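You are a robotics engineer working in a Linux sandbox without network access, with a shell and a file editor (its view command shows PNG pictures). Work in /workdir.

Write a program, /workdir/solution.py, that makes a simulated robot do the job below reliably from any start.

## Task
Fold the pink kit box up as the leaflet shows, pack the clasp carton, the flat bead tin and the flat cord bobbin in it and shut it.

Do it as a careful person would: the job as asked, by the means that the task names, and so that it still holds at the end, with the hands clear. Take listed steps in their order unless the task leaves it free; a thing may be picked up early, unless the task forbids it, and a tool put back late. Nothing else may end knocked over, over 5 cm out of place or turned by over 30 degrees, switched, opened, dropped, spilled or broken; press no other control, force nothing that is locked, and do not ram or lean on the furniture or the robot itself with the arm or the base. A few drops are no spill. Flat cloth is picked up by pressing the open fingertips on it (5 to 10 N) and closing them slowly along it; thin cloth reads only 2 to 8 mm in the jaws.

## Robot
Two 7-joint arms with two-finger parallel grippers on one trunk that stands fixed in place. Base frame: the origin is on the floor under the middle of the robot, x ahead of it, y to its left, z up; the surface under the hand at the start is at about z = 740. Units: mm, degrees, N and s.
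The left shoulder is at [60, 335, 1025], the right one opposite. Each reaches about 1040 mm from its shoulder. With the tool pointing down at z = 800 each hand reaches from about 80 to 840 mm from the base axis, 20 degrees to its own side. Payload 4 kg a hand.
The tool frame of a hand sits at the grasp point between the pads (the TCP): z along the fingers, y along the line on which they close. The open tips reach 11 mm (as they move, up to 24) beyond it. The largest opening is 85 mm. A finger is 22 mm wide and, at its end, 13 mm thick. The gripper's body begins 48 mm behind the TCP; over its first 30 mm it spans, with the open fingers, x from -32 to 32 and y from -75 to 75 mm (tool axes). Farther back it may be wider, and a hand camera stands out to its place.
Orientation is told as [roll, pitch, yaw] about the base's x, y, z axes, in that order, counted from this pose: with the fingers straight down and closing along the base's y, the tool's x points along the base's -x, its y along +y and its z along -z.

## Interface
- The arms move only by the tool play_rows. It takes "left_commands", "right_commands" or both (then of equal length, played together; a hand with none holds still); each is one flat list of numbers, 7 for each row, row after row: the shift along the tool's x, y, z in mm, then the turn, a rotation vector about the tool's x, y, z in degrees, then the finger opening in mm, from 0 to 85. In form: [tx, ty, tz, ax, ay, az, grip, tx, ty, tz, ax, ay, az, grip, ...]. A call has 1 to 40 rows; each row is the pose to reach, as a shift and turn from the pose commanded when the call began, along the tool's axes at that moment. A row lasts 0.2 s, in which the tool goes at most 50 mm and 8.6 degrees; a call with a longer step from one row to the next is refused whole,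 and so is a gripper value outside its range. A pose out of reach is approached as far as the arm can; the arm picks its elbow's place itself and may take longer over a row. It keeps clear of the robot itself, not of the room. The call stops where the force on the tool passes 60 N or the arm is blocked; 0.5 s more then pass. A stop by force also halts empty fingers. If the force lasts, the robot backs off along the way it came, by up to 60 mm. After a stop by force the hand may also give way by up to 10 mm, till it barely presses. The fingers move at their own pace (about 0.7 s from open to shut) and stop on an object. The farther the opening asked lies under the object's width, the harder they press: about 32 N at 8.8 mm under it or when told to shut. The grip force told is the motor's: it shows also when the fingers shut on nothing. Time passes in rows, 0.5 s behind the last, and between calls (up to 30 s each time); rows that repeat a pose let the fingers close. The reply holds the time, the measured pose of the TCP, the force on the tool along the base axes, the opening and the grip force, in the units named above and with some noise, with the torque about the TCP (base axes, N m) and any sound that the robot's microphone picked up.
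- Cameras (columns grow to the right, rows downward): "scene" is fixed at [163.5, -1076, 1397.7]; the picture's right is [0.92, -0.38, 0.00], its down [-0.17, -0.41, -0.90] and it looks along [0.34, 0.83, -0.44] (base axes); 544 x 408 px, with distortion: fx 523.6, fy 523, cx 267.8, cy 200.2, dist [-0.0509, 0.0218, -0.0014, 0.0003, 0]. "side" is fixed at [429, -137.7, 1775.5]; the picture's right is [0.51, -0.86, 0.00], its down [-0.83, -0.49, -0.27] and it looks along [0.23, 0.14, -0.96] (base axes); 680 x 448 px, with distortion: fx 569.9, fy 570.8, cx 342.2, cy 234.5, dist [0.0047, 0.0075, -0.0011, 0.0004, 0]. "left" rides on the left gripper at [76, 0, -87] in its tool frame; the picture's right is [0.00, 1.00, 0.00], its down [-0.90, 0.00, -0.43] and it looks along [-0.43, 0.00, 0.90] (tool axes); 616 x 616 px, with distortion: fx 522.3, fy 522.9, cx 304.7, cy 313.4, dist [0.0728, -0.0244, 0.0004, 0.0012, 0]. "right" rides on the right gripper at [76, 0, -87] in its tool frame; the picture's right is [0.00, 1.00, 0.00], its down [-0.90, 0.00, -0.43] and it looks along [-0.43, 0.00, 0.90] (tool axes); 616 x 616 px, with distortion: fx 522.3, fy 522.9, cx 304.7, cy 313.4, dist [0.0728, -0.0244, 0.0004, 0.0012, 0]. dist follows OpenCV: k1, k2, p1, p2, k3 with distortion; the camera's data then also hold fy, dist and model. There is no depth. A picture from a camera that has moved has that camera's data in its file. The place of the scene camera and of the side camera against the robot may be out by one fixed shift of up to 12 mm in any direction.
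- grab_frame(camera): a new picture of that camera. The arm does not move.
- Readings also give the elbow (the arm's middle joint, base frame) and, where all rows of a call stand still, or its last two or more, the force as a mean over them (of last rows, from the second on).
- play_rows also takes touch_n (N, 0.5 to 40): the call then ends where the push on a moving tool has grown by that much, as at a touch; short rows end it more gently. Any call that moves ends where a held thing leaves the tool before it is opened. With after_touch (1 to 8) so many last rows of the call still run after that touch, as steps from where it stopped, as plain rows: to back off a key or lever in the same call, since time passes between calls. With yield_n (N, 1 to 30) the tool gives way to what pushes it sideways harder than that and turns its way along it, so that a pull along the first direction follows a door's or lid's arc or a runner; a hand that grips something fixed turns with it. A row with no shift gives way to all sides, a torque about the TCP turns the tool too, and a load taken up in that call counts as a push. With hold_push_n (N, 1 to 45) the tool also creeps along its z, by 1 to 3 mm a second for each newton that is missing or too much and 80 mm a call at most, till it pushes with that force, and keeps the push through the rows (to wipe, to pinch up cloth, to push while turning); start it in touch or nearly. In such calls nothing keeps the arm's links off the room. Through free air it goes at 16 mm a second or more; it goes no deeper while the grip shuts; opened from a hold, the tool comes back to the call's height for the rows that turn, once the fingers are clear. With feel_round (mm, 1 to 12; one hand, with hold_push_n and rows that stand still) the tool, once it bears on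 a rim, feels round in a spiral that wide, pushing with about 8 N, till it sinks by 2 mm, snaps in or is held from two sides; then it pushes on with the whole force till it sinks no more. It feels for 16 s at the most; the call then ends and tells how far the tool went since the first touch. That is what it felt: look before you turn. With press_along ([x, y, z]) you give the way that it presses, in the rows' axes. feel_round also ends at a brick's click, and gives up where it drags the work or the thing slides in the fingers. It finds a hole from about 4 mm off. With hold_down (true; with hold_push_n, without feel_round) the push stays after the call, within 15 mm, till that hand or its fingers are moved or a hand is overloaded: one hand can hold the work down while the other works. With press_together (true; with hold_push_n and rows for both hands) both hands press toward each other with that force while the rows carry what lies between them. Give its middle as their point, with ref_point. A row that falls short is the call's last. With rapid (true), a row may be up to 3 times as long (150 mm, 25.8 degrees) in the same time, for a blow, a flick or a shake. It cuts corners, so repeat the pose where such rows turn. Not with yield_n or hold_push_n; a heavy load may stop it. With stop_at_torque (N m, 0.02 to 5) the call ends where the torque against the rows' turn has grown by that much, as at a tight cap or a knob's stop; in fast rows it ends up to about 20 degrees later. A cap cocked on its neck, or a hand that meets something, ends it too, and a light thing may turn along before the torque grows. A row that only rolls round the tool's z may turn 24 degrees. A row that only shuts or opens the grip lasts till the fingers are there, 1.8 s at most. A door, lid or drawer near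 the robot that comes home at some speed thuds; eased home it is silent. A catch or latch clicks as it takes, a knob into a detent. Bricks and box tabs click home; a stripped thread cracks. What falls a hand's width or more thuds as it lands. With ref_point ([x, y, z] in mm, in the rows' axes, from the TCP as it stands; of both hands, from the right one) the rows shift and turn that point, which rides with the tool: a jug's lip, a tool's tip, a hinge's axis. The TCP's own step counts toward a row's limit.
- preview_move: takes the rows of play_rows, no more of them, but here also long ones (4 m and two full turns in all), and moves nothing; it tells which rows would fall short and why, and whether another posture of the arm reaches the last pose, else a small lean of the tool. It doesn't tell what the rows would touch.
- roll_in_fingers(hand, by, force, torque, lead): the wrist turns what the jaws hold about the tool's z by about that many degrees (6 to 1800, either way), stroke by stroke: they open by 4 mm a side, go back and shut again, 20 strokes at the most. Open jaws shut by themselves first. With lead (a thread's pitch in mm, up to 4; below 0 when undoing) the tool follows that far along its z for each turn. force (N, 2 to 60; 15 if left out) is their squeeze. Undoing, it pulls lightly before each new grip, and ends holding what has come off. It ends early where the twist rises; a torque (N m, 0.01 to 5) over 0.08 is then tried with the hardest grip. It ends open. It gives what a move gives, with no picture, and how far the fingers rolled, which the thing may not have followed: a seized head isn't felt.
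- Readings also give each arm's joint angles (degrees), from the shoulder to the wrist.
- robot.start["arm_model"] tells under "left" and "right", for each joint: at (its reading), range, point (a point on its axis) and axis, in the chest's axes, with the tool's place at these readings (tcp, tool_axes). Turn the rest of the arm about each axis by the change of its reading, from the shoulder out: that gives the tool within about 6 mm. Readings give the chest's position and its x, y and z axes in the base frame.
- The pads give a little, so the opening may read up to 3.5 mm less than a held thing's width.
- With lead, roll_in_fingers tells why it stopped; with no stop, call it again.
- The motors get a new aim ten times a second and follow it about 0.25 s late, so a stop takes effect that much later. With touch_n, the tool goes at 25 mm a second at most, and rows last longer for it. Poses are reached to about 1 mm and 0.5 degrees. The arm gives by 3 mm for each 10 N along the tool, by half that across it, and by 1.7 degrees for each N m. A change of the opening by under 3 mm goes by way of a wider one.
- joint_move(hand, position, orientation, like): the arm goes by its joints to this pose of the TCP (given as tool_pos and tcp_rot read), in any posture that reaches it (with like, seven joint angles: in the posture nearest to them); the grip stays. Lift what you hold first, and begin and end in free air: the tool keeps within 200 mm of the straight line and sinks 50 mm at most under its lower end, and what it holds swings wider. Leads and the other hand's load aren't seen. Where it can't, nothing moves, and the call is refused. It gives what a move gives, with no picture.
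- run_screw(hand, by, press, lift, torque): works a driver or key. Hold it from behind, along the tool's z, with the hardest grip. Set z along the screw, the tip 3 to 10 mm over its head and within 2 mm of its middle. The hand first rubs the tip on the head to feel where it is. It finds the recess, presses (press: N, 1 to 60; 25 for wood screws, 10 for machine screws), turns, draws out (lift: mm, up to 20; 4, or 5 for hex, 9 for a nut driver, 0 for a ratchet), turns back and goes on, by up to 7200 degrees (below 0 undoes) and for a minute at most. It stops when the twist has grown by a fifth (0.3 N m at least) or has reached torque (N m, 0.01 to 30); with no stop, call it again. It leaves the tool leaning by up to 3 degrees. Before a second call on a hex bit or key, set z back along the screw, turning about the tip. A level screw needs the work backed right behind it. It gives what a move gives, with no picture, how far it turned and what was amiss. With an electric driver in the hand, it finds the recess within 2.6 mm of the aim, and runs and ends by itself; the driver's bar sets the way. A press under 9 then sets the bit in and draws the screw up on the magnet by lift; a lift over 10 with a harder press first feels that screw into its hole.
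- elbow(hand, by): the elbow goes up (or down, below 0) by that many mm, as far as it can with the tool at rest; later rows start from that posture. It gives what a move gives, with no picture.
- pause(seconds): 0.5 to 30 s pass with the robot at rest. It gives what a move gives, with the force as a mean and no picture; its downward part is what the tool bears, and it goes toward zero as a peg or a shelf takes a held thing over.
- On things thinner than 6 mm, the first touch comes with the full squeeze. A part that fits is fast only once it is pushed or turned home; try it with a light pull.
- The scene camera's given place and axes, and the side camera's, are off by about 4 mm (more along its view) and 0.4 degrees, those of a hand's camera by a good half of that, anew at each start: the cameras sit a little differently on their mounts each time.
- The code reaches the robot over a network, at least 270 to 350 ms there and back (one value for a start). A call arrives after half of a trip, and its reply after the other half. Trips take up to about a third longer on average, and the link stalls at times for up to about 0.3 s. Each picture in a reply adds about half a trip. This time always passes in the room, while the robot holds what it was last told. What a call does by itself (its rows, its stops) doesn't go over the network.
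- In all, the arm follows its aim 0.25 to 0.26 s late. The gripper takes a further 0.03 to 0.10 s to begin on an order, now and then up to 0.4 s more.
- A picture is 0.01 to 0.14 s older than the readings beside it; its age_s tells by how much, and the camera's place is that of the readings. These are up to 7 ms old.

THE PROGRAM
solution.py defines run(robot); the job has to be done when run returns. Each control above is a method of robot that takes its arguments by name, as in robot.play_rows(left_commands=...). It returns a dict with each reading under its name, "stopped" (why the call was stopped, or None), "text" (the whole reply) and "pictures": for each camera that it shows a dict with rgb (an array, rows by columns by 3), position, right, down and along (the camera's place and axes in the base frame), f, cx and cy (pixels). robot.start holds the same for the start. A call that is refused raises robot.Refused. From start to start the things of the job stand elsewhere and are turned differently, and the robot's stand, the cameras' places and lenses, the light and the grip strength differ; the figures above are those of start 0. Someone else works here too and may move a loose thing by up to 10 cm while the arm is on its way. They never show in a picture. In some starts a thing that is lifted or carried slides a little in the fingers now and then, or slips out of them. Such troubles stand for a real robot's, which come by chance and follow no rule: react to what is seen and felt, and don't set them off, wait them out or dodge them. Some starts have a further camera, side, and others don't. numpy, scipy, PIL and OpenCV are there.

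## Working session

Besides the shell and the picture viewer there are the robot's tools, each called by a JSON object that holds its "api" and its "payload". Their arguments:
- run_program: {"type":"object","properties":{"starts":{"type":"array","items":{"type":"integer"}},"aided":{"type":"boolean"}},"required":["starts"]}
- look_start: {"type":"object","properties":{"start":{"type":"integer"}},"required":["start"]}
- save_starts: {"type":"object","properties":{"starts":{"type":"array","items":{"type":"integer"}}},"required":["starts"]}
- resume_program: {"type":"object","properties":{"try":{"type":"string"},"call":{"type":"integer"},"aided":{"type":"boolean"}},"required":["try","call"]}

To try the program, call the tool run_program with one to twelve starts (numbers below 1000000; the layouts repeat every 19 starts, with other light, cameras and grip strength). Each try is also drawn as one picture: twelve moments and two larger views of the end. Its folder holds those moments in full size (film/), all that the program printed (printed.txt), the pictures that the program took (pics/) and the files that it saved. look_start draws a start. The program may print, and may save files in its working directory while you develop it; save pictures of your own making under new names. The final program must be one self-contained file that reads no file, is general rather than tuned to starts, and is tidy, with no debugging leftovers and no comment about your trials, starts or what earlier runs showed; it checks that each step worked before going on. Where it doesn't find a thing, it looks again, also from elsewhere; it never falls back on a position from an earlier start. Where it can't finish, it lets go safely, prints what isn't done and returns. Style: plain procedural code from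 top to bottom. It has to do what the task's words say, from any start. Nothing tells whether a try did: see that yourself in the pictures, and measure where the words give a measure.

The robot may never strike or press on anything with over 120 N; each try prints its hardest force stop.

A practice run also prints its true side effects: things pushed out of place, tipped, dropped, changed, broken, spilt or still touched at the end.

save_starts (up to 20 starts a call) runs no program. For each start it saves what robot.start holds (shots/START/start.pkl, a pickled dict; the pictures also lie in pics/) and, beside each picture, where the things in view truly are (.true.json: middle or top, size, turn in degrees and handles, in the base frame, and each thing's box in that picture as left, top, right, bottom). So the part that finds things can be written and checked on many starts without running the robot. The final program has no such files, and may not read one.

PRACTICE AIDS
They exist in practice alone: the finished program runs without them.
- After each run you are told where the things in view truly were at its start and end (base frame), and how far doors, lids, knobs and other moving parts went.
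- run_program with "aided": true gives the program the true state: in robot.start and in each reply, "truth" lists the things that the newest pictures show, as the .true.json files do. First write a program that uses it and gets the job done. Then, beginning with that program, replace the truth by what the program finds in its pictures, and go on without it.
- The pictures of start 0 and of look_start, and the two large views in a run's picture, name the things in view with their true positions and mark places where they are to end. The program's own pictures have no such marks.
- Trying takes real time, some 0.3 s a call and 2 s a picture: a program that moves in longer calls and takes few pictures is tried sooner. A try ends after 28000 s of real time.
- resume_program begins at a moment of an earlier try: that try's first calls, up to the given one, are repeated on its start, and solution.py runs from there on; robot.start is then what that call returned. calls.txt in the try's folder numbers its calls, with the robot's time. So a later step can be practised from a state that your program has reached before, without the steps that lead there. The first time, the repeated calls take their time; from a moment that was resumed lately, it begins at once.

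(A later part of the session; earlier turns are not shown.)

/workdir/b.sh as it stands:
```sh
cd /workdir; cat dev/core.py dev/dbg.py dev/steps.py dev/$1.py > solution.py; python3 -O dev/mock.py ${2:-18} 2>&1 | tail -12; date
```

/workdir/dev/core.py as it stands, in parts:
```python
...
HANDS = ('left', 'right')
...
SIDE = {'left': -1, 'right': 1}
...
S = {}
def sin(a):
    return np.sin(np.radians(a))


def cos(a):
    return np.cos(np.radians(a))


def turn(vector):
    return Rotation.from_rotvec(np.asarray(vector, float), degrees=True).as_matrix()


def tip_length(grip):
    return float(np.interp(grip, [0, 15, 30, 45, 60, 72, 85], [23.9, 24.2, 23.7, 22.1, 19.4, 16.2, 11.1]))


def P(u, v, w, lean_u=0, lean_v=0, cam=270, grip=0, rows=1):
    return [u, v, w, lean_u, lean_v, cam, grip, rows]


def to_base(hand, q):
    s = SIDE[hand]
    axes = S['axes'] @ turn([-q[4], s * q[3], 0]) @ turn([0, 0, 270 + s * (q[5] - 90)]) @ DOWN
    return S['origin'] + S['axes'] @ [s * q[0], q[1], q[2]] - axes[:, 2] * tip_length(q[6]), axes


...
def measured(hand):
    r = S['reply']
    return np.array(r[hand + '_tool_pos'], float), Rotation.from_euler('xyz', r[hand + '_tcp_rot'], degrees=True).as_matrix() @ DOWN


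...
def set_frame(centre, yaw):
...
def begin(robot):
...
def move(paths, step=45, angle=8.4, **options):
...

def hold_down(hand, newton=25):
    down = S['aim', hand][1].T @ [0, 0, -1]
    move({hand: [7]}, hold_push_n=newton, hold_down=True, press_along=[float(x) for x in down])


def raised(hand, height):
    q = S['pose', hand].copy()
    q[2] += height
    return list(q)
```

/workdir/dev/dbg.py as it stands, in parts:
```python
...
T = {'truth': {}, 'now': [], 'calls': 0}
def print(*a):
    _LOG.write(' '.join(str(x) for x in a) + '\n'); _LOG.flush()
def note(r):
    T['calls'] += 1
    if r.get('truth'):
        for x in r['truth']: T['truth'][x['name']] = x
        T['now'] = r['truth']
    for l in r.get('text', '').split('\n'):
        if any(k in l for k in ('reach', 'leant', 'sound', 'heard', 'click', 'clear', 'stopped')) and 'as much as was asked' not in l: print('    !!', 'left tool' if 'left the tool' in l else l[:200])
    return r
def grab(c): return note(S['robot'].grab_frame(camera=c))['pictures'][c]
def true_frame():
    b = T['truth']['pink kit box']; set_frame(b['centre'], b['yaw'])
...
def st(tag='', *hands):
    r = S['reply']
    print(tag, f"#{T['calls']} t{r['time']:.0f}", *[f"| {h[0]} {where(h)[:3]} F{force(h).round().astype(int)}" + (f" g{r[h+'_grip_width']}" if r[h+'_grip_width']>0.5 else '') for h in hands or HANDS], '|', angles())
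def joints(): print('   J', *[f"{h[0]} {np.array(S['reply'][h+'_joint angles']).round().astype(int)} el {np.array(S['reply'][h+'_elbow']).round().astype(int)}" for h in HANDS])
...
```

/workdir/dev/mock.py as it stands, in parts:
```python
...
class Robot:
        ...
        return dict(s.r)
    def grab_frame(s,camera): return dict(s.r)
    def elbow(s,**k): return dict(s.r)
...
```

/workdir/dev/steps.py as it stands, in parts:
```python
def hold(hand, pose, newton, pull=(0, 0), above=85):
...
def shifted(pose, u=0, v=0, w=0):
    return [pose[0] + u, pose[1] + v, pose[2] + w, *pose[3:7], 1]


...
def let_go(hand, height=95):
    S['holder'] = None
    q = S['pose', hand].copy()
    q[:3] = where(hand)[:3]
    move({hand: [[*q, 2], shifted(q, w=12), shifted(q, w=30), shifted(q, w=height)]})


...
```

```bash
cd /workdir && python3 - <<'E'
s=open('dev/core.py').read()
s=s[:s.index('def hold_down')]+s[s.index('def raised'):]
s+='''

def settle(hand):
    place, axes = S['aim', hand]
    real, real_axes = measured(hand)
    S['aim', hand] = (place + real) / 2, turn(Rotation.from_matrix(real_axes @ axes.T).as_rotvec(degrees=True) / 2) @ axes
'''
open('dev/core.py','w').write(s)
E
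cat >> dev/dbg.py <<'E'
import json
def dump(tag, shots):
    with open('looks.jsonl', 'a') as f:
        r = S['reply']
        f.write(json.dumps({'tag': tag, 'shots': shots, 'truth': T['truth'], 'now': T['fresh'], 'frame': [*S['origin'], S['yaw']], 'hands': {h: [r[h+'_tool_pos'], r[h+'_tcp_rot'], r[h+'_grip_width']] for h in HANDS}}, default=float) + '\n')
def snap(tag, *cams):
    shots = []; T['fresh'] = []
    for c in cams:
        grab(c); shots.append('%03d_%s' % (T['calls'], c)); T['fresh'] += [x['name'] for x in T['now']]
    dump(tag, shots)
EDGES = {(551,30):(353,847),(501,-43):(362,850),(406,30):(253,734),(418,-125):(309,795),(451,54):(306,772),(481,94):(359,844),(466,-117):(353,831),(588,13):(440,927),(535,-21):(334,819),(585,52):(440,931),(467,-32):(362,825),(526,-34):(349,822),(454,-139):(362,837),(500,36):(353,834),(469,133):(342,812),(546,-5):(347,834),(500,-37):(347,834),(427,39):(300,759),(464,-50):(294,778)}
E
cat > dev/items.py <<'E'


ITEMS = {'flat cord bobbin': 50, 'flat bead tin': 50, 'clasp carton': 56}
SHOULDER = np.array([60.0, 335.0, 1025.0])


def in_frame(x, y):
    return (S['axes'].T @ (np.array([x, y, S['table']]) - S['origin']))[:2]


def at_item(u, v, height, cam, lean, width, grip, rows=1):
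    back = tip_length(width) - tip_length(grip)
    return P(u + back * sin(lean) * cos(cam), v + back * sin(lean) * sin(cam), height + 2.6 + 11 * sin(lean) + back * cos(lean),
             lean * cos(cam), lean * sin(cam), cam, grip, rows)


def in_reach(hand, pose):
    place, axes = to_base(hand, pose)
    return np.linalg.norm(place - 310 * axes[:, 2] - SHOULDER * [1, -SIDE[hand], 1]) < 722


def item_now(name):
    t = T['truth'][name]
    return (*in_frame(*t['centre'][:2]), t['yaw'] - S['yaw'])


def grasp_plan(name, hand, u, v, yaw, lengthwise):
    u *= SIDE[hand]
    cam, lean, width = 270, 12, ITEMS[name]
    if name == 'clasp carton':
        cam, lean = (SIDE[hand] * (yaw + 90) - 135) % 180 + 135, 0
        if cam < 225 and not lengthwise:
            cam, width = cam + 90, 38
    while lean < 30 and cam >= 225 and not all(in_reach(hand, at_item(u, v, h, cam, lean, width, 80)) for h in (0, 80)):
        lean += 3
    return u, v, cam, lean, width


def pick(name, hand, lengthwise):
    u, v, cam, lean, width = grasp_plan(name, hand, *item_now(name), lengthwise)
    wide = min(width + 24, 85)
    for attempt in range(3):
        high = at_item(u, v, 80, cam, lean, width, wide)
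        move({hand: [raised(hand, max(0, 150 - S['pose', hand][2])), shifted(high, w=40), high, 2]})
        snap('hover ' + name, hand)
        before = u, v
        u, v, cam, lean, width = grasp_plan(name, hand, *item_now(name), lengthwise)
        if np.hypot(u - before[0], v - before[1]) < 15:
            break
    move({hand: [at_item(u, v, 80, cam, lean, width, wide), at_item(u, v, 22, cam, lean, width, wide), 1]})
    move({hand: [at_item(u, v, 0, cam, lean, width, wide, 3)]}, touch_n=8)
    st('down', hand)
    move({hand: [at_item(u, v, 0, cam, lean, width, width - 10), 3]})
    st('grip', hand)
    S['carrying'] = True
    return u, v, cam, lean, width


def park(name, hand, spot):
    u, v, cam, lean, width = pick(name, hand, False)
    end = 270 if width != 38 else 180
    move({hand: [at_item(u, v, 26, cam, lean, width, width - 10, 2), at_item(*spot, 26, end, lean, width, width - 10), at_item(*spot, 6, end, lean, width, width - 10), 1]}, step=30)
    st('carried', hand)
    move({hand: [at_item(*spot, -3, end, lean, width, width - 10, 3)]}, touch_n=4)
    st('set', hand)
    S['carrying'] = False
    move({hand: [at_item(*spot, 0, end, lean, width, width + 24), 3, at_item(*spot, 30, end, lean, width, width + 24), at_item(*spot, 80, end, lean, width, width + 24), 1]})
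    snap('parked ' + name, hand); print(name, np.array(item_now(name)), spot)


def clear_of_work(u, v, blank):
    u = abs(u)
    if any(u < a + 45 and b - 45 < v < c + 45 for a, b, c in ((300, -60, 60), (265, -175, 175), (185, 0, 310))):
        return False
    return True


def swept(point, blank, margin=50):
    for t in np.linspace(0, 2, 41):
        centre, angle = blank[:2] * max(1 - t, 0), blank[2] * min(2 - t, 1)
        u, v = turn([0, 0, -angle])[:2, :2] @ (point - centre)
        if any(np.hypot(max(abs(u) - a, 0), max(b - v, v - c, 0)) < margin for a, b, c in ((238, -55, 55), (142, -123, 205), (84, 0, 290))):
            return True
    return False


def drag(blank):
    hand = 'left' if blank[0] < 0 else 'right'
    s = SIDE[hand]
    twist = s * blank[2]
    middle = min(270, 315 - abs(twist) / 2)
    u, v = s * blank[0], blank[1]
    move({hand: [P(u, v, 200, 0, 0, middle + twist / 2, 85)]})
    hold(hand, P(u, v, 3, 0, 0, middle + twist / 2, 85), 16)
    q = S['pose', hand].copy()
    q[:2] -= u, v
    move({hand: [q, 1]}, step=12)
    st('dragged', hand)
    q[5] -= twist
    move({hand: [q, 1]}, angle=4)
    st('turned', hand)
    let_go(hand, 150)


def blank_now():
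    b = T['truth']['pink kit box']
    return np.array([*in_frame(*b['centre'][:2]), (b['yaw'] - S['yaw'] + 180) % 360 - 180])


VIEW = {270: P(140, -50, 270, 0, 0, 270, 85), 90: P(140, 130, 270, 0, 0, 90, 85), 0: P(170, 0, 270, 0, 0, 0, 85), 180: P(230, 0, 220, 45, 0, 180, 85)}


def go_view(**cams):
    paths = {}
    for hand, cam in cams.items():
        q = S['pose', hand].copy()
        paths[hand] = [VIEW[cam], 2]
        if q[2] < 200:
            q[0] += max(0, 230 - q[0]) * (q[2] > 140)
            q[2] = 215
            paths[hand].insert(0, q)
    move(paths)
    for hand in cams:
        settle(hand)


def prepare(robot):
    begin(robot); note(robot.start); T['calls'] = 0
    for v in (-170, 60):
        move({hand: [P(230, v, 380, 0, 0, 270, 85), 2] for hand in HANDS})
        snap('survey', 'left', 'right')
    snap('fixed', 'scene', 'side'); joints()
    b = T['truth']['pink kit box']['centre']
    edge, leaflet = EDGES[min(EDGES, key=lambda e: np.hypot(e[0] - b[0], e[1] - b[1]))]
    set_frame([np.clip(470, edge + 80, leaflet - 320), 0], -90)
    blank = blank_now()
    print('frame', S['origin'], 'blank', blank)
    for name in ITEMS:
        u, v, yaw = item_now(name)
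        hand = 'right' if u > 0 else 'left'
        plan = grasp_plan(name, hand, u, v, yaw, True)
        print(name, np.array([u, v, yaw]), np.array(plan))
        if clear_of_work(u, v, blank) and not swept(np.array([u, v]), blank) and plan[3] <= 12 * (plan[4] == 50) and in_reach(hand, at_item(*plan[:2], 80, *plan[2:], 80)):
            continue
        others = [np.array(item_now(n)[:2]) for n in ITEMS if n != name]
        spots = [np.array([SIDE[hand] * a, b]) for a in range(250, 451, 10) for b in range(20, 261, 10)]
        spots = [p for p in spots if clear_of_work(p[0] * 0.97, p[1] * 0.97, blank) and not swept(p, blank, 58) and all(np.linalg.norm(p - o) > 100 for o in others)
                 and in_reach(hand, at_item(abs(p[0]), p[1] + 15, 80, 270, 0, 50, 80))]
        spot = min(spots, key=lambda p: np.hypot(abs(p[0]) - 330, p[1] - 130))
        park(name, hand, (abs(spot[0]), spot[1]))
    for attempt in range(3):
        go_view(left=270, right=270)
        snap('flat', 'left', 'right')
        blank = blank_now()
        print('blank', blank)
        if np.hypot(*blank[:2]) < 12 and abs(blank[2]) < 4:
            break
        drag(blank)
    true_frame()
    for cam in (180, 90, 0):
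        go_view(left=cam, right=cam)
        snap('calib', 'left', 'right')
    st('ready')
E
cat > dev/e10.py <<'E'


def run(robot):
    prepare(robot)
E
sed -i 's#dev/steps.py dev/\$1.py#dev/steps.py dev/items.py dev/$1.py#' b.sh
sed -i "s#def grab_frame(s,camera): return dict(s.r)#def grab_frame(s,camera): return dict(s.r)#; s#^truth=.*#truth=list({t['name']:t for f in glob.glob(f'/workdir/shots/{k}/pics/*.true.json') for t in json.load(open(f))['things']}.values())#" dev/mock.py
for k in 0 2 3 6 7 8 9 12 14 15; do sh b.sh e10 $k | head -5; grep -v hold /tmp/log.txt | grep -E "frame|spot|^flat|^clasp" | cut -c1-150; done
```

```text
call 40 wrist 777 go_view 633
call 41 wrist 813 go_view 633
call 42 wrist 803 go_view 633
ok 42 calls 97 s
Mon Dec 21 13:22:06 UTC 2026
frame [470.   0. 740.] blank [-30.  81.  36.]
flat cord bobbin [-315.  244.  203.] [315. 244. 270.  12.  50.]
flat bead tin [ 52. 313. 117.] [ 52. 313. 270.  15.  50.]
flat bead tin [ 52. 313. 117.] (np.int64(330), np.int64(130))
clasp carton [357. 250. 206.] [357. 250. 296.   0.  56.]
ok 49 calls 104 s
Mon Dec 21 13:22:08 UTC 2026
frame [414.   0. 740.] blank [-30.  -8. -37.]
flat cord bobbin [-296.  104.   84.] [296. 104. 270.  12.  50.]
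flat cord bobbin [-296.  104.   84.] (np.int64(330), np.int64(130))
flat bead tin [295.  61. 163.] [295.  61. 270.  12.  50.]
flat bead tin [295.  61. 163.] (np.int64(330), np.int64(130))
clasp carton [303. 227. -29.] [303. 227. 241.   0.  56.]
ok 50 calls 114 s
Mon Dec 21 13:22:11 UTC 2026
frame [470.   0. 740.] blank [125. -52.  10.]
flat cord bobbin [-147.  106.  172.] [147. 106. 270.  12.  50.]
flat cord bobbin [-147.  106.  172.] (np.int64(330), np.int64(130))
flat bead tin [220. 239. -23.] [220. 239. 270.  12.  50.]
flat bead tin [220. 239. -23.] (np.int64(330), np.int64(230))
clasp carton [345. 126. 246.] [345. 126. 156.   0.  56.]
ok 42 calls 92 s
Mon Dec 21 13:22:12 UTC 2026
frame [470.   0. 740.] blank [117.  -4.  18.]
flat cord bobbin [-368.  204.  116.] [368. 204. 270.  12.  50.]
flat bead tin [226. 194.  44.] [226. 194. 270.  12.  50.]
flat bead tin [226. 194.  44.] (np.int64(410), np.int64(80))
clasp carton [368. 172.  51.] [368. 172. 141.   0.  56.]
call 47 wrist 784 go_view 633
call 48 wrist 820 go_view 633
call 49 wrist 810 go_view 633
ok 49 calls 106 s
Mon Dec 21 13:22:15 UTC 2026
frame [520.   0. 740.] blank [-13.  68. -31.]
flat cord bobbin [-137.  282.   66.] [137. 282. 270.  12.  50.]
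flat cord bobbin [-137.  282.   66.] (np.int64(330), np.int64(130))
flat bead tin [256.  90.  55.] [256.  90. 270.  12.  50.]
flat bead tin [256.  90.  55.] (np.int64(330), np.int64(110))
clasp carton [338. 217. 175.] [338. 217. 265.   0.  56.]
call 55 wrist 745 go_view 633
call 56 wrist 734 go_view 633
ok 56 calls 118 s
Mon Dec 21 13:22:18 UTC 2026
frame [470.   0. 740.] blank [21. 65. 18.]
flat cord bobbin [-308.  189.  -42.] [308. 189. 270.  12.  50.]
flat cord bobbin [-308.  189.  -42.] (np.int64(330), np.int64(130))
flat bead tin [312. 102. 133.] [312. 102. 270.  12.  50.]
flat bead tin [312. 102. 133.] (np.int64(330), np.int64(130))
clasp carton [261. 354.  37.] [261. 354. 307.  12.  56.]
clasp carton [261. 354.  37.] (np.int64(360), np.int64(190))
call 10 wrist 730 pick 555
call 48 wrist 784 go_view 633
call 49 wrist 774 go_view 633
ok 49 calls 106 s
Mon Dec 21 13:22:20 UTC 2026
frame [520.   0. 740.] blank [-52.  65. -20.]
flat cord bobbin [-279.  282.   -4.] [279. 282. 270.  12.  50.]
flat bead tin [271. 112. -77.] [271. 112. 270.  12.  50.]
flat bead tin [271. 112. -77.] (np.int64(330), np.int64(130))
clasp carton [266. 281. 107.] [266. 281. 197.   0.  56.]
clasp carton [266. 281. 107.] (np.int64(370), np.int64(130))
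ok 43 calls 99 s
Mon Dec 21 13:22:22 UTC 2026
frame [470.   0. 740.] blank [139. -16.  -1.]
flat cord bobbin [-102.  174.   20.] [102. 174. 270.  12.  50.]
flat cord bobbin [-102.  174.   20.] (np.int64(330), np.int64(130))
flat bead tin [382. 139.  49.] [382. 139. 270.  12.  50.]
clasp carton [335. 283. 162.] [335. 283. 252.   0.  56.]
ok 50 calls 116 s
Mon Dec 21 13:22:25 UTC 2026
frame [470.   0. 740.] blank [-133.   -1.   -9.]
flat cord bobbin [-421.  221.   28.] [421. 221. 270.  12.  50.]
flat bead tin [ 89. 215. -87.] [ 89. 215. 270.  12.  50.]
flat bead tin [ 89. 215. -87.] (np.int64(330), np.int64(130))
clasp carton [122.  76.  71.] [122.  76. 161.   0.  56.]
clasp carton [122.  76.  71.] (np.int64(330), np.int64(130))
call 40 wrist 1040 go_view 633
call 41 wrist 1019 go_view 633
call 42 wrist 809 go_view 633
ok 42 calls 118 s
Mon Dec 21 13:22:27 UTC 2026
frame [470.   0. 740.] blank [  5.  76. 145.]
flat cord bobbin [-327.  201.  250.] [327. 201. 270.  12.  50.]
flat bead tin [ 77. 232.  15.] [ 77. 232. 270.  12.  50.]
flat bead tin [ 77. 232.  15.] (np.int64(330), np.int64(130))
clasp carton [230. 237. 175.] [230. 237. 265.   0.  56.]
```

{"api": "run_program", "payload": {"starts": [19,21,22,25,26,27,28,31,33,34], "aided": true}}

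```text
start 19: the program ran to its end; ended at 112 s after 64 calls; force stops 0; side effects: none; picture: runs/042_start19/film.png
truly, at the start (base frame, mm): pink kit box middle [551.0, 30.0, 741.0], turned -54.0 degrees; clasp carton middle [720.0, -357.0, 748.0], turned 116.0 degrees; pink kit box inside top [554.0, 33.0, 743.0], turned -54.0 degrees; flat bead tin middle [783.0, -52.0, 748.0], turned 27.0 degrees; flat cord bobbin middle [714.0, 315.0, 748.0], turned 113.0 degrees; pink kit box right front ear middle [547.0, -113.0, 741.0], turned to -0.0 degrees (shut 90.0, open 0.0); pink kit box left back ear middle [555.0, 174.0, 741.0], turned to 0.0 degrees (shut 90.0, open 0.0); pink kit box left wall top middle [454.0, 165.0, 741.0], turned to 0.0 degrees (shut 90.0, open 0.0); pink kit box left outer wall middle [476.0, 134.0, 741.0], turned to -0.0 degrees (shut 90.0, open 0.0); pink kit box left inner wall middle [432.0, 195.0, 741.0], turned to 0.0 degrees (shut 90.0, open 0.0); pink kit box right wall top middle [648.0, -104.0, 741.0], turned to 0.0 degrees (shut 90.0, open 0.0); pink kit box right outer wall middle [626.0, -73.0, 741.0], turned to -0.0 degrees (shut 90.0, open 0.0); pink kit box right inner wall middle [670.0, -134.0, 741.0], turned to 0.0 degrees (shut 90.0, open 0.0); pink kit box front wall middle [480.0, -21.0, 741.0], turned to 0.0 degrees (shut 90.0, open 0.0); pink kit box left lid wing middle [630.0, 220.0, 741.0], turned to 0.0 degrees (shut 90.0, open 0.0); pink kit box left front ear middle [414.0, 72.0, 741.0], turned to -0.0 degrees (shut 90.0, open 0.0)
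truly, at the end (base frame, mm): pink kit box middle [473.0, 1.0, 741.0], turned -55.0 degrees; clasp carton middle [720.0, -357.0, 748.0], turned 116.0 degrees; pink kit box inside top [477.0, 3.0, 743.0], turned -55.0 degrees; flat bead tin middle [599.0, -330.0, 748.0], turned 27.0 degrees; flat cord bobbin middle [714.0, 315.0, 748.0], turned 113.0 degrees; pink kit box right wall top middle [569.0, -135.0, 742.0], turned to -0.1 degrees (shut 90.0, open 0.0); pink kit box left wall top middle [378.0, 136.0, 742.0], turned to -0.0 degrees (shut 90.0, open 0.0); pink kit box right inner wall middle [590.0, -165.0, 742.0], turned to -0.1 degrees (shut 90.0, open 0.0); pink kit box right outer wall middle [547.0, -104.0, 742.0], turned to 0.2 degrees (shut 90.0, open 0.0); pink kit box left inner wall middle [356.0, 167.0, 742.0], turned to -0.1 degrees (shut 90.0, open 0.0); pink kit box left outer wall middle [400.0, 105.0, 742.0], turned to 0.1 degrees (shut 90.0, open 0.0); pink kit box right back ear middle [610.0, -42.0, 742.0], turned to 0.5 degrees (shut 90.0, open 0.0); pink kit box right front ear middle [468.0, -143.0, 742.0], turned to 0.5 degrees (shut 90.0, open 0.0); pink kit box left front ear middle [337.0, 44.0, 742.0], turned to 0.6 degrees (shut 90.0, open 0.0); pink kit box left back ear middle [479.0, 144.0, 742.0], turned to 0.5 degrees (shut 90.0, open 0.0); pink kit box right lid wing middle [678.0, 14.0, 742.0], turned to 0.0 degrees (shut 90.0, open 0.0)
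truly, parts that move: pink kit box right front ear turns from 90 (shut) to 0 (open) degrees: -0 at the start, -0 to 0.5 on the way, 0.5 at the end; pink kit box left back ear turns from 90 (shut) to 0 (open) degrees: 0 at the start, 0 to 0.5 on the way, 0.5 at the end; pink kit box left wall top turns from 90 (shut) to 0 (open) degrees: 0 at the start, 0 to 0 on the way, -0 at the end; pink kit box left outer wall turns from 90 (shut) to 0 (open) degrees: -0 at the start, -0 to 0.1 on the way, 0.1 at the end; pink kit box left inner wall turns from 90 (shut) to 0 (open) degrees: 0 at the start, -0.1 to 0 on the way, -0.1 at the end; pink kit box right wall top turns from 90 (shut) to 0 (open) degrees: 0 at the start, -0.1 to 0 on the way, -0.1 at the end; pink kit box right outer wall turns from 90 (shut) to 0 (open) degrees: -0 at the start, -0 to 0.2 on the way, 0.2 at the end; pink kit box right inner wall turns from 90 (shut) to 0 (open) degrees: 0 at the start, -0.1 to 0 on the way, -0.1 at the end

start 21: the program ran to its end; ended at 120 s after 70 calls; force stops 0; side effects: none; picture: runs/042_start21/film.png
truly, at the start (base frame, mm): pink kit box middle [406.0, 30.0, 741.0], turned -127.0 degrees; clasp carton middle [641.0, -303.0, 748.0], turned -119.0 degrees; pink kit box inside top [409.0, 28.0, 743.0], turned -127.0 degrees; flat bead tin middle [475.0, -295.0, 748.0], turned 73.0 degrees; flat cord bobbin middle [518.0, 296.0, 748.0], turned -6.0 degrees; pink kit box left wall top middle [507.0, 162.0, 741.0], turned to 0.0 degrees (shut 90.0, open 0.0); pink kit box left outer wall middle [484.0, 132.0, 741.0], turned to -0.0 degrees (shut 90.0, open 0.0); pink kit box left inner wall middle [530.0, 191.0, 741.0], turned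 to 0.0 degrees (shut 90.0, open 0.0); pink kit box left back ear middle [545.0, 68.0, 741.0], turned to 0.0 degrees (shut 90.0, open 0.0); pink kit box right lid wing middle [480.0, -162.0, 741.0], turned to 0.0 degrees (shut 90.0, open 0.0); pink kit box left front ear middle [406.0, 174.0, 741.0], turned to -0.0 degrees (shut 90.0, open 0.0); pink kit box left lid wing middle [611.0, 9.0, 741.0], turned to 0.0 degrees (shut 90.0, open 0.0); pink kit box back wall middle [477.0, -24.0, 741.0], turned to -0.0 degrees (shut 90.0, open 0.0); pink kit box right back ear middle [406.0, -113.0, 741.0], turned to 0.0 degrees (shut 90.0, open 0.0); pink kit box tuck flap middle [612.0, -127.0, 741.0], turned to -0.0 degrees (shut 90.0, open 0.0); pink kit box front wall middle [336.0, 84.0, 741.0], turned to 0.0 degrees (shut 90.0, open 0.0)
truly, at the end (base frame, mm): pink kit box middle [411.0, 4.0, 741.0], turned -124.0 degrees; clasp carton middle [641.0, -303.0, 748.0], turned -119.0 degrees; pink kit box inside top [414.0, 1.0, 743.0], turned -124.0 degrees; flat bead tin middle [546.0, -330.0, 748.0], turned 74.0 degrees; flat cord bobbin middle [437.0, 306.0, 748.0], turned 1.0 degrees; pink kit box left wall top middle [504.0, 141.0, 742.0], turned to -0.0 degrees (shut 90.0, open 0.0); pink kit box right wall top middle [318.0, -133.0, 742.0], turned to -0.0 degrees (shut 90.0, open 0.0); pink kit box left inner wall middle [525.0, 172.0, 742.0], turned to -0.0 degrees (shut 90.0, open 0.0); pink kit box right inner wall middle [297.0, -164.0, 742.0], turned to 0.0 degrees (shut 90.0, open 0.0); pink kit box left outer wall middle [483.0, 110.0, 742.0], turned to 0.1 degrees (shut 90.0, open 0.0); pink kit box right outer wall middle [339.0, -102.0, 742.0], turned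 to 0.1 degrees (shut 90.0, open 0.0); pink kit box left front ear middle [403.0, 147.0, 742.0], turned to 0.0 degrees (shut 90.0, open 0.0); pink kit box right back ear middle [419.0, -139.0, 742.0], turned to 0.3 degrees (shut 90.0, open 0.0); pink kit box left back ear middle [547.0, 49.0, 742.0], turned to 0.0 degrees (shut 90.0, open 0.0); pink kit box right front ear middle [275.0, -42.0, 742.0], turned to 0.3 degrees (shut 90.0, open 0.0); pink kit box right lid wing middle [496.0, -184.0, 742.0], turned to 0.2 degrees (shut 90.0, open 0.0)
truly, parts that move: pink kit box left wall top turns from 90 (shut) to 0 (open) degrees: 0 at the start, 0 to 0 on the way, -0 at the end; pink kit box left outer wall turns from 90 (shut) to 0 (open) degrees: -0 at the start, -0 to 0.4 on the way, 0.1 at the end; pink kit box left inner wall turns from 90 (shut) to 0 (open) degrees: 0 at the start, 0 to 0 on the way, -0 at the end; pink kit box left back ear turns from 90 (shut) to 0 (open) degrees: 0 at the start, 0 to 0 on the way, 0 at the end; pink kit box right lid wing turns from 90 (shut) to 0 (open) degrees: 0 at the start, 0 to 0.2 on the way, 0.2 at the end; pink kit box left front ear turns from 90 (shut) to 0 (open) degrees: -0 at the start, -0 to -0 on the way, 0 at the end; pink kit box left lid wing turns from 90 (shut) to 0 (open) degrees: 0 at the start, 0 to 0.3 on the way, 0.3 at the end; pink kit box back wall turns from 90 (shut) to 0 (open) degrees: -0 at the start, -0 to -0 on the way, 0 at the end

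start 22: the program ran to its end; ended at 126 s after 70 calls; force stops 0; side effects: none; picture: runs/042_start22/film.png
truly, at the start (base frame, mm): pink kit box middle [418.0, -125.0, 741.0], turned -80.0 degrees; clasp carton middle [596.0, -345.0, 748.0], turned 156.0 degrees; pink kit box inside top [422.0, -125.0, 743.0], turned -80.0 degrees; flat bead tin middle [709.0, -220.0, 748.0], turned -113.0 degrees; flat cord bobbin middle [576.0, 147.0, 748.0], turned 82.0 degrees; pink kit box left lid wing middle [572.0, 11.0, 741.0], turned to 0.0 degrees (shut 90.0, open 0.0); pink kit box left back ear middle [484.0, 2.0, 741.0], turned to 0.0 degrees (shut 90.0, open 0.0); pink kit box left inner wall middle [383.0, 74.0, 741.0], turned to 0.0 degrees (shut 90.0, open 0.0); pink kit box left wall top middle [389.0, 38.0, 741.0], turned to 0.0 degrees (shut 90.0, open 0.0); pink kit box left outer wall middle [396.0, 1.0, 741.0], turned to -0.0 degrees (shut 90.0, open 0.0); pink kit box lid middle [591.0, -95.0, 741.0], turned to -0.0 degrees (shut 90.0, open 0.0); pink kit box back wall middle [506.0, -110.0, 741.0], turned to -0.0 degrees (shut 90.0, open 0.0); pink kit box tuck flap middle [673.0, -80.0, 741.0], turned to -0.0 degrees (shut 90.0, open 0.0); pink kit box right inner wall middle [454.0, -325.0, 741.0], turned to 0.0 degrees (shut 90.0, open 0.0); pink kit box left front ear middle [313.0, -29.0, 741.0], turned to -0.0 degrees (shut 90.0, open 0.0); pink kit box right wall top middle [448.0, -289.0, 741.0], turned to 0.0 degrees (shut 90.0, open 0.0)
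truly, at the end (base frame, mm): pink kit box middle [469.0, -12.0, 741.0], turned -84.0 degrees; clasp carton middle [596.0, -345.0, 748.0], turned 156.0 degrees; pink kit box inside top [473.0, -12.0, 743.0], turned -84.0 degrees; flat bead tin middle [701.0, -330.0, 748.0], turned -113.0 degrees; flat cord bobbin middle [600.0, 331.0, 748.0], turned 82.0 degrees; pink kit box left wall top middle [452.0, 153.0, 742.0], turned to -0.1 degrees (shut 90.0, open 0.0); pink kit box left inner wall middle [448.0, 190.0, 742.0], turned to -0.0 degrees (shut 90.0, open 0.0); pink kit box right wall top middle [486.0, -177.0, 742.0], turned to 0.0 degrees (shut 90.0, open 0.0); pink kit box left outer wall middle [456.0, 115.0, 742.0], turned to 0.1 degrees (shut 90.0, open 0.0); pink kit box right inner wall middle [490.0, -214.0, 742.0], turned to -0.0 degrees (shut 90.0, open 0.0); pink kit box right outer wall middle [482.0, -139.0, 742.0], turned to 0.3 degrees (shut 90.0, open 0.0); pink kit box left front ear middle [371.0, 92.0, 742.0], turned to 0.4 degrees (shut 90.0, open 0.0); pink kit box left back ear middle [544.0, 110.0, 742.0], turned to 0.4 degrees (shut 90.0, open 0.0); pink kit box right back ear middle [567.0, -116.0, 742.0], turned to 0.7 degrees (shut 90.0, open 0.0); pink kit box right front ear middle [394.0, -134.0, 742.0], turned to 0.0 degrees (shut 90.0, open 0.0); pink kit box left lid wing middle [632.0, 113.0, 742.0], turned to 0.3 degrees (shut 90.0, open 0.0)
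truly, parts that move: pink kit box left lid wing turns from 90 (shut) to 0 (open) degrees: 0 at the start, 0 to 0.3 on the way, 0.3 at the end; pink kit box left back ear turns from 90 (shut) to 0 (open) degrees: 0 at the start, 0 to 0.4 on the way, 0.4 at the end; pink kit box left inner wall turns from 90 (shut) to 0 (open) degrees: 0 at the start, -0.1 to 0 on the way, -0 at the end; pink kit box left wall top turns from 90 (shut) to 0 (open) degrees: 0 at the start, -0.1 to 0 on the way, -0.1 at the end; pink kit box left outer wall turns from 90 (shut) to 0 (open) degrees: -0 at the start, -0 to 0.2 on the way, 0.1 at the end; pink kit box lid turns from 90 (shut) to 0 (open) degrees: -0 at the start, -0.1 to -0 on the way, -0 at the end; pink kit box back wall turns from 90 (shut) to 0 (open) degrees: -0 at the start, -0 to -0 on the way, 0 at the end; pink kit box tuck flap turns from 90 (shut) to 0 (open) degrees: -0 at the start, -0 to -0 on the way, -0 at the end

start 25: the program ran to its end; ended at 95 s after 60 calls; force stops 0; side effects: none; picture: runs/042_start25/film.png
truly, at the start (base frame, mm): pink kit box middle [466.0, -117.0, 741.0], turned -72.0 degrees; clasp carton middle [642.0, -368.0, 748.0], turned -39.0 degrees; pink kit box inside top [470.0, -115.0, 743.0], turned -72.0 degrees; flat bead tin middle [664.0, -226.0, 748.0], turned -46.0 degrees; flat cord bobbin middle [674.0, 368.0, 748.0], turned 26.0 degrees; pink kit box left back ear middle [514.0, 19.0, 741.0], turned to 0.0 degrees (shut 90.0, open 0.0); pink kit box left lid wing middle [600.0, 39.0, 741.0], turned to 0.0 degrees (shut 90.0, open 0.0); pink kit box left inner wall middle [404.0, 77.0, 741.0], turned to 0.0 degrees (shut 90.0, open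 0.0); pink kit box left wall top middle [415.0, 41.0, 741.0], turned to 0.0 degrees (shut 90.0, open 0.0); pink kit box left outer wall middle [427.0, 5.0, 741.0], turned to -0.0 degrees (shut 90.0, open 0.0); pink kit box right outer wall middle [505.0, -238.0, 741.0], turned to -0.0 degrees (shut 90.0, open 0.0); pink kit box right wall top middle [517.0, -274.0, 741.0], turned to 0.0 degrees (shut 90.0, open 0.0); pink kit box lid middle [633.0, -63.0, 741.0], turned to -0.0 degrees (shut 90.0, open 0.0); pink kit box back wall middle [551.0, -89.0, 741.0], turned to -0.0 degrees (shut 90.0, open 0.0); pink kit box right front ear middle [418.0, -252.0, 741.0], turned to -0.0 degrees (shut 90.0, open 0.0); pink kit box right inner wall middle [528.0, -310.0, 741.0], turned to 0.0 degrees (shut 90.0, open 0.0)
truly, at the end (base frame, mm): pink kit box middle [469.0, -9.0, 741.0], turned -80.0 degrees; clasp carton middle [642.0, -368.0, 748.0], turned -39.0 degrees; pink kit box inside top [473.0, -8.0, 743.0], turned -80.0 degrees; flat bead tin middle [551.0, -410.0, 748.0], turned -46.0 degrees; flat cord bobbin middle [674.0, 368.0, 748.0], turned 26.0 degrees; pink kit box left wall top middle [441.0, 155.0, 742.0], turned to -0.1 degrees (shut 90.0, open 0.0); pink kit box right wall top middle [496.0, -172.0, 742.0], turned to -0.0 degrees (shut 90.0, open 0.0); pink kit box left inner wall middle [435.0, 191.0, 742.0], turned to -0.0 degrees (shut 90.0, open 0.0); pink kit box right inner wall middle [503.0, -209.0, 742.0], turned to -0.0 degrees (shut 90.0, open 0.0); pink kit box left outer wall middle [448.0, 117.0, 742.0], turned to 0.1 degrees (shut 90.0, open 0.0); pink kit box right outer wall middle [490.0, -135.0, 742.0], turned to 0.3 degrees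 (shut 90.0, open 0.0); pink kit box left front ear middle [364.0, 89.0, 742.0], turned to 0.4 degrees (shut 90.0, open 0.0); pink kit box right back ear middle [574.0, -107.0, 742.0], turned to 0.6 degrees (shut 90.0, open 0.0); pink kit box right front ear middle [402.0, -136.0, 742.0], turned to 0.0 degrees (shut 90.0, open 0.0); pink kit box left back ear middle [536.0, 118.0, 742.0], turned to 0.4 degrees (shut 90.0, open 0.0); pink kit box right lid wing middle [659.0, -86.0, 742.0], turned to 0.4 degrees (shut 90.0, open 0.0)
truly, parts that move: pink kit box left back ear turns from 90 (shut) to 0 (open) degrees: 0 at the start, 0 to 0.5 on the way, 0.4 at the end; pink kit box left lid wing turns from 90 (shut) to 0 (open) degrees: 0 at the start, 0 to 0.3 on the way, 0.3 at the end; pink kit box left inner wall turns from 90 (shut) to 0 (open) degrees: 0 at the start, 0 to 0 on the way, -0 at the end; pink kit box left wall top turns from 90 (shut) to 0 (open) degrees: 0 at the start, -0.1 to 0 on the way, -0.1 at the end; pink kit box left outer wall turns from 90 (shut) to 0 (open) degrees: -0 at the start, -0 to 0.2 on the way, 0.1 at the end; pink kit box right outer wall turns from 90 (shut) to 0 (open) degrees: -0 at the start, -0 to 0.3 on the way, 0.3 at the end; pink kit box right wall top turns from 90 (shut) to 0 (open) degrees: 0 at the start, 0 to 0.1 on the way, -0 at the end; pink kit box lid turns from 90 (shut) to 0 (open) degrees: -0 at the start, -0.1 to -0 on the way, -0 at the end

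start 26: the program ran to its end; ended at 136 s after 74 calls; force stops 0; side effects: none; picture: runs/042_start26/film.png
truly, at the start (base frame, mm): pink kit box middle [588.0, 13.0, 741.0], turned -121.0 degrees; clasp carton middle [737.0, -338.0, 748.0], turned 85.0 degrees; pink kit box inside top [592.0, 11.0, 743.0], turned -121.0 degrees; flat bead tin middle [610.0, -256.0, 748.0], turned -35.0 degrees; flat cord bobbin middle [802.0, 137.0, 748.0], turned -24.0 degrees; pink kit box right inner wall middle [484.0, -161.0, 741.0], turned to 0.0 degrees (shut 90.0, open 0.0); pink kit box right back ear middle [604.0, -130.0, 741.0], turned to 0.0 degrees (shut 90.0, open 0.0); pink kit box right wall top middle [503.0, -129.0, 741.0], turned to 0.0 degrees (shut 90.0, open 0.0); pink kit box right lid wing middle [683.0, -169.0, 741.0], turned to 0.0 degrees (shut 90.0, open 0.0); pink kit box right outer wall middle [522.0, -97.0, 741.0], turned to -0.0 degrees (shut 90.0, open 0.0); pink kit box front wall middle [512.0, 58.0, 741.0], turned to 0.0 degrees (shut 90.0, open 0.0); pink kit box left front ear middle [572.0, 155.0, 741.0], turned to -0.0 degrees (shut 90.0, open 0.0); pink kit box right front ear middle [455.0, -40.0, 741.0], turned to -0.0 degrees (shut 90.0, open 0.0); pink kit box back wall middle [664.0, -33.0, 741.0], turned to -0.0 degrees (shut 90.0, open 0.0); pink kit box lid middle [739.0, -77.0, 741.0], turned to -0.0 degrees (shut 90.0, open 0.0); pink kit box tuck flap middle [810.0, -120.0, 741.0], turned to -0.0 degrees (shut 90.0, open 0.0)
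truly, at the end (base frame, mm): pink kit box middle [522.0, 3.0, 741.0], turned -116.0 degrees; clasp carton middle [737.0, -338.0, 748.0], turned 85.0 degrees; pink kit box inside top [525.0, 1.0, 743.0], turned -116.0 degrees; flat bead tin middle [630.0, -330.0, 748.0], turned -36.0 degrees; flat cord bobbin middle [650.0, 331.0, 748.0], turned -24.0 degrees; pink kit box left wall top middle [594.0, 152.0, 742.0], turned to -0.0 degrees (shut 90.0, open 0.0); pink kit box right wall top middle [450.0, -146.0, 742.0], turned to -0.0 degrees (shut 90.0, open 0.0); pink kit box left inner wall middle [610.0, 186.0, 742.0], turned to -0.1 degrees (shut 90.0, open 0.0); pink kit box right inner wall middle [433.0, -180.0, 742.0], turned to -0.0 degrees (shut 90.0, open 0.0); pink kit box left outer wall middle [578.0, 118.0, 742.0], turned to 0.1 degrees (shut 90.0, open 0.0); pink kit box right outer wall middle [466.0, -112.0, 742.0], turned to 0.0 degrees (shut 90.0, open 0.0); pink kit box right front ear middle [394.0, -62.0, 742.0], turned to 0.4 degrees (shut 90.0, open 0.0); pink kit box left front ear middle [493.0, 143.0, 742.0], turned to 0.6 degrees (shut 90.0, open 0.0); pink kit box left back ear middle [650.0, 67.0, 742.0], turned to 0.0 degrees (shut 90.0, open 0.0); pink kit box right back ear middle [551.0, -138.0, 742.0], turned to 0.3 degrees (shut 90.0, open 0.0); pink kit box left lid wing middle [726.0, 23.0, 742.0], turned to 0.4 degrees (shut 90.0, open 0.0)
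truly, parts that move: pink kit box right inner wall turns from 90 (shut) to 0 (open) degrees: 0 at the start, 0 to 0 on the way, -0 at the end; pink kit box right back ear turns from 90 (shut) to 0 (open) degrees: 0 at the start, 0 to 0.3 on the way, 0.3 at the end; pink kit box right wall top turns from 90 (shut) to 0 (open) degrees: 0 at the start, -0.1 to 0 on the way, -0 at the end; pink kit box right lid wing turns from 90 (shut) to 0 (open) degrees: 0 at the start, 0 to 0.1 on the way, 0.1 at the end; pink kit box right outer wall turns from 90 (shut) to 0 (open) degrees: -0 at the start, -0 to 0.1 on the way, 0 at the end; pink kit box front wall turns from 90 (shut) to 0 (open) degrees: 0 at the start, 0 to 0.3 on the way, 0.3 at the end; pink kit box left front ear turns from 90 (shut) to 0 (open) degrees: -0 at the start, -0 to 0.7 on the way, 0.6 at the end; pink kit box right front ear turns from 90 (shut) to 0 (open) degrees: -0 at the start, -0 to 0.4 on the way, 0.4 at the end

start 27: the program ran to its end; ended at 136 s after 78 calls; force stops 0; side effects: none; picture: runs/042_start27/film.png
truly, at the start (base frame, mm): pink kit box middle [535.0, -21.0, 741.0], turned -72.0 degrees; clasp carton middle [824.0, -261.0, 748.0], turned -53.0 degrees; pink kit box inside top [539.0, -20.0, 743.0], turned -72.0 degrees; flat bead tin middle [572.0, -312.0, 748.0], turned 43.0 degrees; flat cord bobbin middle [659.0, 308.0, 748.0], turned -132.0 degrees; pink kit box left inner wall middle [473.0, 172.0, 741.0], turned to 0.0 degrees (shut 90.0, open 0.0); pink kit box left wall top middle [484.0, 137.0, 741.0], turned to 0.0 degrees (shut 90.0, open 0.0); pink kit box left outer wall middle [496.0, 101.0, 741.0], turned to -0.0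 degrees (shut 90.0, open 0.0); pink kit box right front ear middle [487.0, -156.0, 741.0], turned to -0.0 degrees (shut 90.0, open 0.0); pink kit box left front ear middle [417.0, 61.0, 741.0], turned to -0.0 degrees (shut 90.0, open 0.0); pink kit box front wall middle [451.0, -48.0, 741.0], turned to 0.0 degrees (shut 90.0, open 0.0); pink kit box left back ear middle [583.0, 114.0, 741.0], turned to 0.0 degrees (shut 90.0, open 0.0); pink kit box right outer wall middle [574.0, -143.0, 741.0], turned to -0.0 degrees (shut 90.0, open 0.0); pink kit box right wall top middle [586.0, -179.0, 741.0], turned to 0.0 degrees (shut 90.0, open 0.0); pink kit box right inner wall middle [598.0, -214.0, 741.0], turned to 0.0 degrees (shut 90.0, open 0.0); pink kit box left lid wing middle [669.0, 135.0, 741.0], turned to 0.0 degrees (shut 90.0, open 0.0)
truly, at the end (base frame, mm): pink kit box middle [470.0, -3.0, 741.0], turned -78.0 degrees; clasp carton middle [824.0, -261.0, 748.0], turned -53.0 degrees; pink kit box inside top [474.0, -2.0, 743.0], turned -78.0 degrees; flat bead tin middle [600.0, -330.0, 748.0], turned 43.0 degrees; flat cord bobbin middle [602.0, 330.0, 748.0], turned -132.0 degrees; pink kit box left wall top middle [435.0, 159.0, 742.0], turned to -0.1 degrees (shut 90.0, open 0.0); pink kit box right wall top middle [505.0, -165.0, 742.0], turned to -0.0 degrees (shut 90.0, open 0.0); pink kit box left inner wall middle [427.0, 196.0, 742.0], turned to -0.1 degrees (shut 90.0, open 0.0); pink kit box right inner wall middle [512.0, -202.0, 742.0], turned to -0.1 degrees (shut 90.0, open 0.0); pink kit box left outer wall middle [443.0, 122.0, 742.0], turned to 0.1 degrees (shut 90.0, open 0.0); pink kit box right outer wall middle [497.0, -128.0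, 742.0], turned to 0.1 degrees (shut 90.0, open 0.0); pink kit box left back ear middle [531.0, 127.0, 742.0], turned to 0.5 degrees (shut 90.0, open 0.0); pink kit box right front ear middle [409.0, -133.0, 742.0], turned to 0.6 degrees (shut 90.0, open 0.0); pink kit box left front ear middle [361.0, 90.0, 742.0], turned to 0.6 degrees (shut 90.0, open 0.0); pink kit box right back ear middle [579.0, -96.0, 742.0], turned to 0.6 degrees (shut 90.0, open 0.0); pink kit box left lid wing middle [619.0, 139.0, 742.0], turned to 0.1 degrees (shut 90.0, open 0.0)
truly, parts that move: pink kit box left inner wall turns from 90 (shut) to 0 (open) degrees: 0 at the start, -0.1 to 0 on the way, -0.1 at the end; pink kit box left wall top turns from 90 (shut) to 0 (open) degrees: 0 at the start, -0.1 to 0 on the way, -0.1 at the end; pink kit box left outer wall turns from 90 (shut) to 0 (open) degrees: -0 at the start, -0 to 0.2 on the way, 0.1 at the end; pink kit box right front ear turns from 90 (shut) to 0 (open) degrees: -0 at the start, -0 to 0.6 on the way, 0.6 at the end; pink kit box left front ear turns from 90 (shut) to 0 (open) degrees: -0 at the start, -0 to 0.6 on the way, 0.6 at the end; pink kit box front wall turns from 90 (shut) to 0 (open) degrees: 0 at the start, 0 to 0.4 on the way, 0.4 at the end; pink kit box left back ear turns from 90 (shut) to 0 (open) degrees: 0 at the start, 0 to 0.6 on the way, 0.5 at the end; pink kit box right outer wall turns from 90 (shut) to 0 (open) degrees: -0 at the start, -0 to 0.4 on the way, 0.1 at the end

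start 28: the program ran to its end; ended at 125 s after 70 calls; force stops 0; side effects: none; picture: runs/042_start28/film.png
truly, at the start (base frame, mm): pink kit box middle [585.0, 52.0, 741.0], turned -110.0 degrees; clasp carton middle [801.0, -266.0, 748.0], turned 17.0 degrees; pink kit box inside top [589.0, 50.0, 743.0], turned -110.0 degrees; flat bead tin middle [632.0, -271.0, 748.0], turned -167.0 degrees; flat cord bobbin middle [802.0, 279.0, 748.0], turned -94.0 degrees; pink kit box left front ear middle [543.0, 188.0, 741.0], turned to -0.0 degrees (shut 90.0, open 0.0); pink kit box front wall middle [503.0, 82.0, 741.0], turned to 0.0 degrees (shut 90.0, open 0.0); pink kit box left outer wall middle [629.0, 172.0, 741.0], turned to -0.0 degrees (shut 90.0, open 0.0); pink kit box left wall top middle [642.0, 207.0, 741.0], turned to 0.0 degrees (shut 90.0, open 0.0); pink kit box left inner wall middle [655.0, 242.0, 741.0], turned to 0.0 degrees (shut 90.0, open 0.0); pink kit box right inner wall middle [516.0, -139.0, 741.0], turned to 0.0 degrees (shut 90.0, open 0.0); pink kit box right wall top middle [529.0, -104.0, 741.0], turned to 0.0 degrees (shut 90.0, open 0.0); pink kit box left back ear middle [706.0, 129.0, 741.0], turned to 0.0 degrees (shut 90.0, open 0.0); pink kit box right front ear middle [465.0, -26.0, 741.0], turned to -0.0 degrees (shut 90.0, open 0.0); pink kit box back wall middle [669.0, 21.0, 741.0], turned to -0.0 degrees (shut 90.0, open 0.0); pink kit box right outer wall middle [542.0, -69.0, 741.0], turned to -0.0 degrees (shut 90.0, open 0.0)
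truly, at the end (base frame, mm): pink kit box middle [520.0, 4.0, 741.0], turned -101.0 degrees; clasp carton middle [666.0, -409.0, 748.0], turned 19.0 degrees; pink kit box inside top [523.0, 3.0, 743.0], turned -101.0 degrees; flat bead tin middle [632.0, -330.0, 748.0], turned 168.0 degrees; flat cord bobbin middle [802.0, 279.0, 748.0], turned -94.0 degrees; pink kit box left wall top middle [551.0, 167.0, 742.0], turned to 0.1 degrees (shut 90.0, open 0.0); pink kit box right wall top middle [488.0, -159.0, 742.0], turned to -0.1 degrees (shut 90.0, open 0.0); pink kit box left inner wall middle [558.0, 203.0, 742.0], turned to 0.0 degrees (shut 90.0, open 0.0); pink kit box left outer wall middle [544.0, 130.0, 742.0], turned to 0.0 degrees (shut 90.0, open 0.0); pink kit box right inner wall middle [481.0, -196.0, 742.0], turned to -0.0 degrees (shut 90.0, open 0.0); pink kit box right outer wall middle [495.0, -122.0, 742.0], turned to 0.2 degrees (shut 90.0, open 0.0); pink kit box left back ear middle [627.0, 99.0, 742.0], turned to 0.0 degrees (shut 90.0, open 0.0); pink kit box left front ear middle [455.0, 132.0, 742.0], turned to 0.0 degrees (shut 90.0, open 0.0); pink kit box right front ear middle [413.0, -92.0, 742.0], turned to 0.4 degrees (shut 90.0, open 0.0); pink kit box right back ear middle [584.0, -124.0, 742.0], turned to 0.3 degrees (shut 90.0, open 0.0); pink kit box left lid wing middle [712.0, 77.0, 742.0], turned to 0.4 degrees (shut 90.0, open 0.0)
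truly, parts that move: pink kit box left front ear turns from 90 (shut) to 0 (open) degrees: -0 at the start, -0 to -0 on the way, 0 at the end; pink kit box front wall turns from 90 (shut) to 0 (open) degrees: 0 at the start, 0 to 0.3 on the way, 0.3 at the end; pink kit box left outer wall turns from 90 (shut) to 0 (open) degrees: -0 at the start, -0 to 0.3 on the way, 0 at the end; pink kit box left wall top turns from 90 (shut) to 0 (open) degrees: 0 at the start, 0 to 0.1 on the way, 0.1 at the end; pink kit box left inner wall turns from 90 (shut) to 0 (open) degrees: 0 at the start, 0 to 0 on the way, 0 at the end; pink kit box right inner wall turns from 90 (shut) to 0 (open) degrees: 0 at the start, 0 to 0 on the way, -0 at the end; pink kit box right wall top turns from 90 (shut) to 0 (open) degrees: 0 at the start, -0.1 to 0 on the way, -0.1 at the end; pink kit box left back ear turns from 90 (shut) to 0 (open) degrees: 0 at the start, 0 to 0 on the way, 0 at the end

start 31: the program ran to its end; ended at 112 s after 62 calls; force stops 0; side effects: none; picture: runs/042_start31/film.png
truly, at the start (base frame, mm): pink kit box middle [454.0, -139.0, 741.0], turned -91.0 degrees; clasp carton middle [753.0, -335.0, 748.0], turned 72.0 degrees; pink kit box inside top [458.0, -139.0, 743.0], turned -91.0 degrees; flat bead tin middle [609.0, -382.0, 748.0], turned -41.0 degrees; flat cord bobbin middle [644.0, 102.0, 748.0], turned -70.0 degrees; pink kit box left inner wall middle [458.0, 64.0, 741.0], turned to 0.0 degrees (shut 90.0, open 0.0); pink kit box left wall top middle [457.0, 26.0, 741.0], turned to 0.0 degrees (shut 90.0, open 0.0); pink kit box left outer wall middle [456.0, -11.0, 741.0], turned to -0.0 degrees (shut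 90.0, open 0.0); pink kit box left front ear middle [369.0, -24.0, 741.0], turned to -0.0 degrees (shut 90.0, open 0.0); pink kit box left back ear middle [543.0, -27.0, 741.0], turned to 0.0 degrees (shut 90.0, open 0.0); pink kit box right inner wall middle [451.0, -342.0, 741.0], turned to 0.0 degrees (shut 90.0, open 0.0); pink kit box right wall top middle [451.0, -305.0, 741.0], turned to 0.0 degrees (shut 90.0, open 0.0); pink kit box left lid wing middle [631.0, -35.0, 741.0], turned to 0.0 degrees (shut 90.0, open 0.0); pink kit box right outer wall middle [452.0, -267.0, 741.0], turned to -0.0 degrees (shut 90.0, open 0.0); pink kit box front wall middle [366.0, -138.0, 741.0], turned to -0.0 degrees (shut 90.0, open 0.0); pink kit box back wall middle [543.0, -141.0, 741.0], turned to -0.0 degrees (shut 90.0, open 0.0)
truly, at the end (base frame, mm): pink kit box middle [471.0, -11.0, 741.0], turned -94.0 degrees; clasp carton middle [753.0, -335.0, 748.0], turned 72.0 degrees; pink kit box inside top [475.0, -12.0, 743.0], turned -94.0 degrees; flat bead tin middle [609.0, -382.0, 748.0], turned -41.0 degrees; flat cord bobbin middle [599.0, 329.0, 748.0], turned -71.0 degrees; pink kit box right wall top middle [458.0, -177.0, 742.0], turned to 0.0 degrees (shut 90.0, open 0.0); pink kit box left wall top middle [484.0, 154.0, 742.0], turned to -0.1 degrees (shut 90.0, open 0.0); pink kit box right inner wall middle [455.0, -214.0, 742.0], turned to -0.0 degrees (shut 90.0, open 0.0); pink kit box left inner wall middle [487.0, 191.0, 742.0], turned to -0.0 degrees (shut 90.0, open 0.0); pink kit box right outer wall middle [461.0, -139.0, 742.0], turned to 0.2 degrees (shut 90.0, open 0.0); pink kit box left outer wall middle [481.0, 116.0, 742.0], turned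 to 0.1 degrees (shut 90.0, open 0.0); pink kit box right back ear middle [549.0, -132.0, 742.0], turned to 0.4 degrees (shut 90.0, open 0.0); pink kit box left front ear middle [393.0, 109.0, 742.0], turned to 0.3 degrees (shut 90.0, open 0.0); pink kit box right front ear middle [375.0, -118.0, 742.0], turned to 0.0 degrees (shut 90.0, open 0.0); pink kit box left back ear middle [567.0, 95.0, 742.0], turned to 0.3 degrees (shut 90.0, open 0.0); pink kit box right lid wing middle [637.0, -132.0, 742.0], turned to 0.4 degrees (shut 90.0, open 0.0)
truly, parts that move: pink kit box left inner wall turns from 90 (shut) to 0 (open) degrees: 0 at the start, 0 to 0 on the way, -0 at the end; pink kit box left wall top turns from 90 (shut) to 0 (open) degrees: 0 at the start, -0.1 to 0 on the way, -0.1 at the end; pink kit box left outer wall turns from 90 (shut) to 0 (open) degrees: -0 at the start, -0 to 0.1 on the way, 0.1 at the end; pink kit box left front ear turns from 90 (shut) to 0 (open) degrees: -0 at the start, -0 to 0.3 on the way, 0.3 at the end; pink kit box left back ear turns from 90 (shut) to 0 (open) degrees: 0 at the start, 0 to 0.3 on the way, 0.3 at the end; pink kit box right inner wall turns from 90 (shut) to 0 (open) degrees: 0 at the start, 0 to 0 on the way, -0 at the end; pink kit box right wall top turns from 90 (shut) to 0 (open) degrees: 0 at the start, 0 to 0 on the way, 0 at the end; pink kit box left lid wing turns from 90 (shut) to 0 (open) degrees: 0 at the start, 0 to 0.2 on the way, 0.2 at the end

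start 33: the program ran to its end; ended at 118 s after 71 calls; force stops 0; side effects: none; picture: runs/042_start33/film.png
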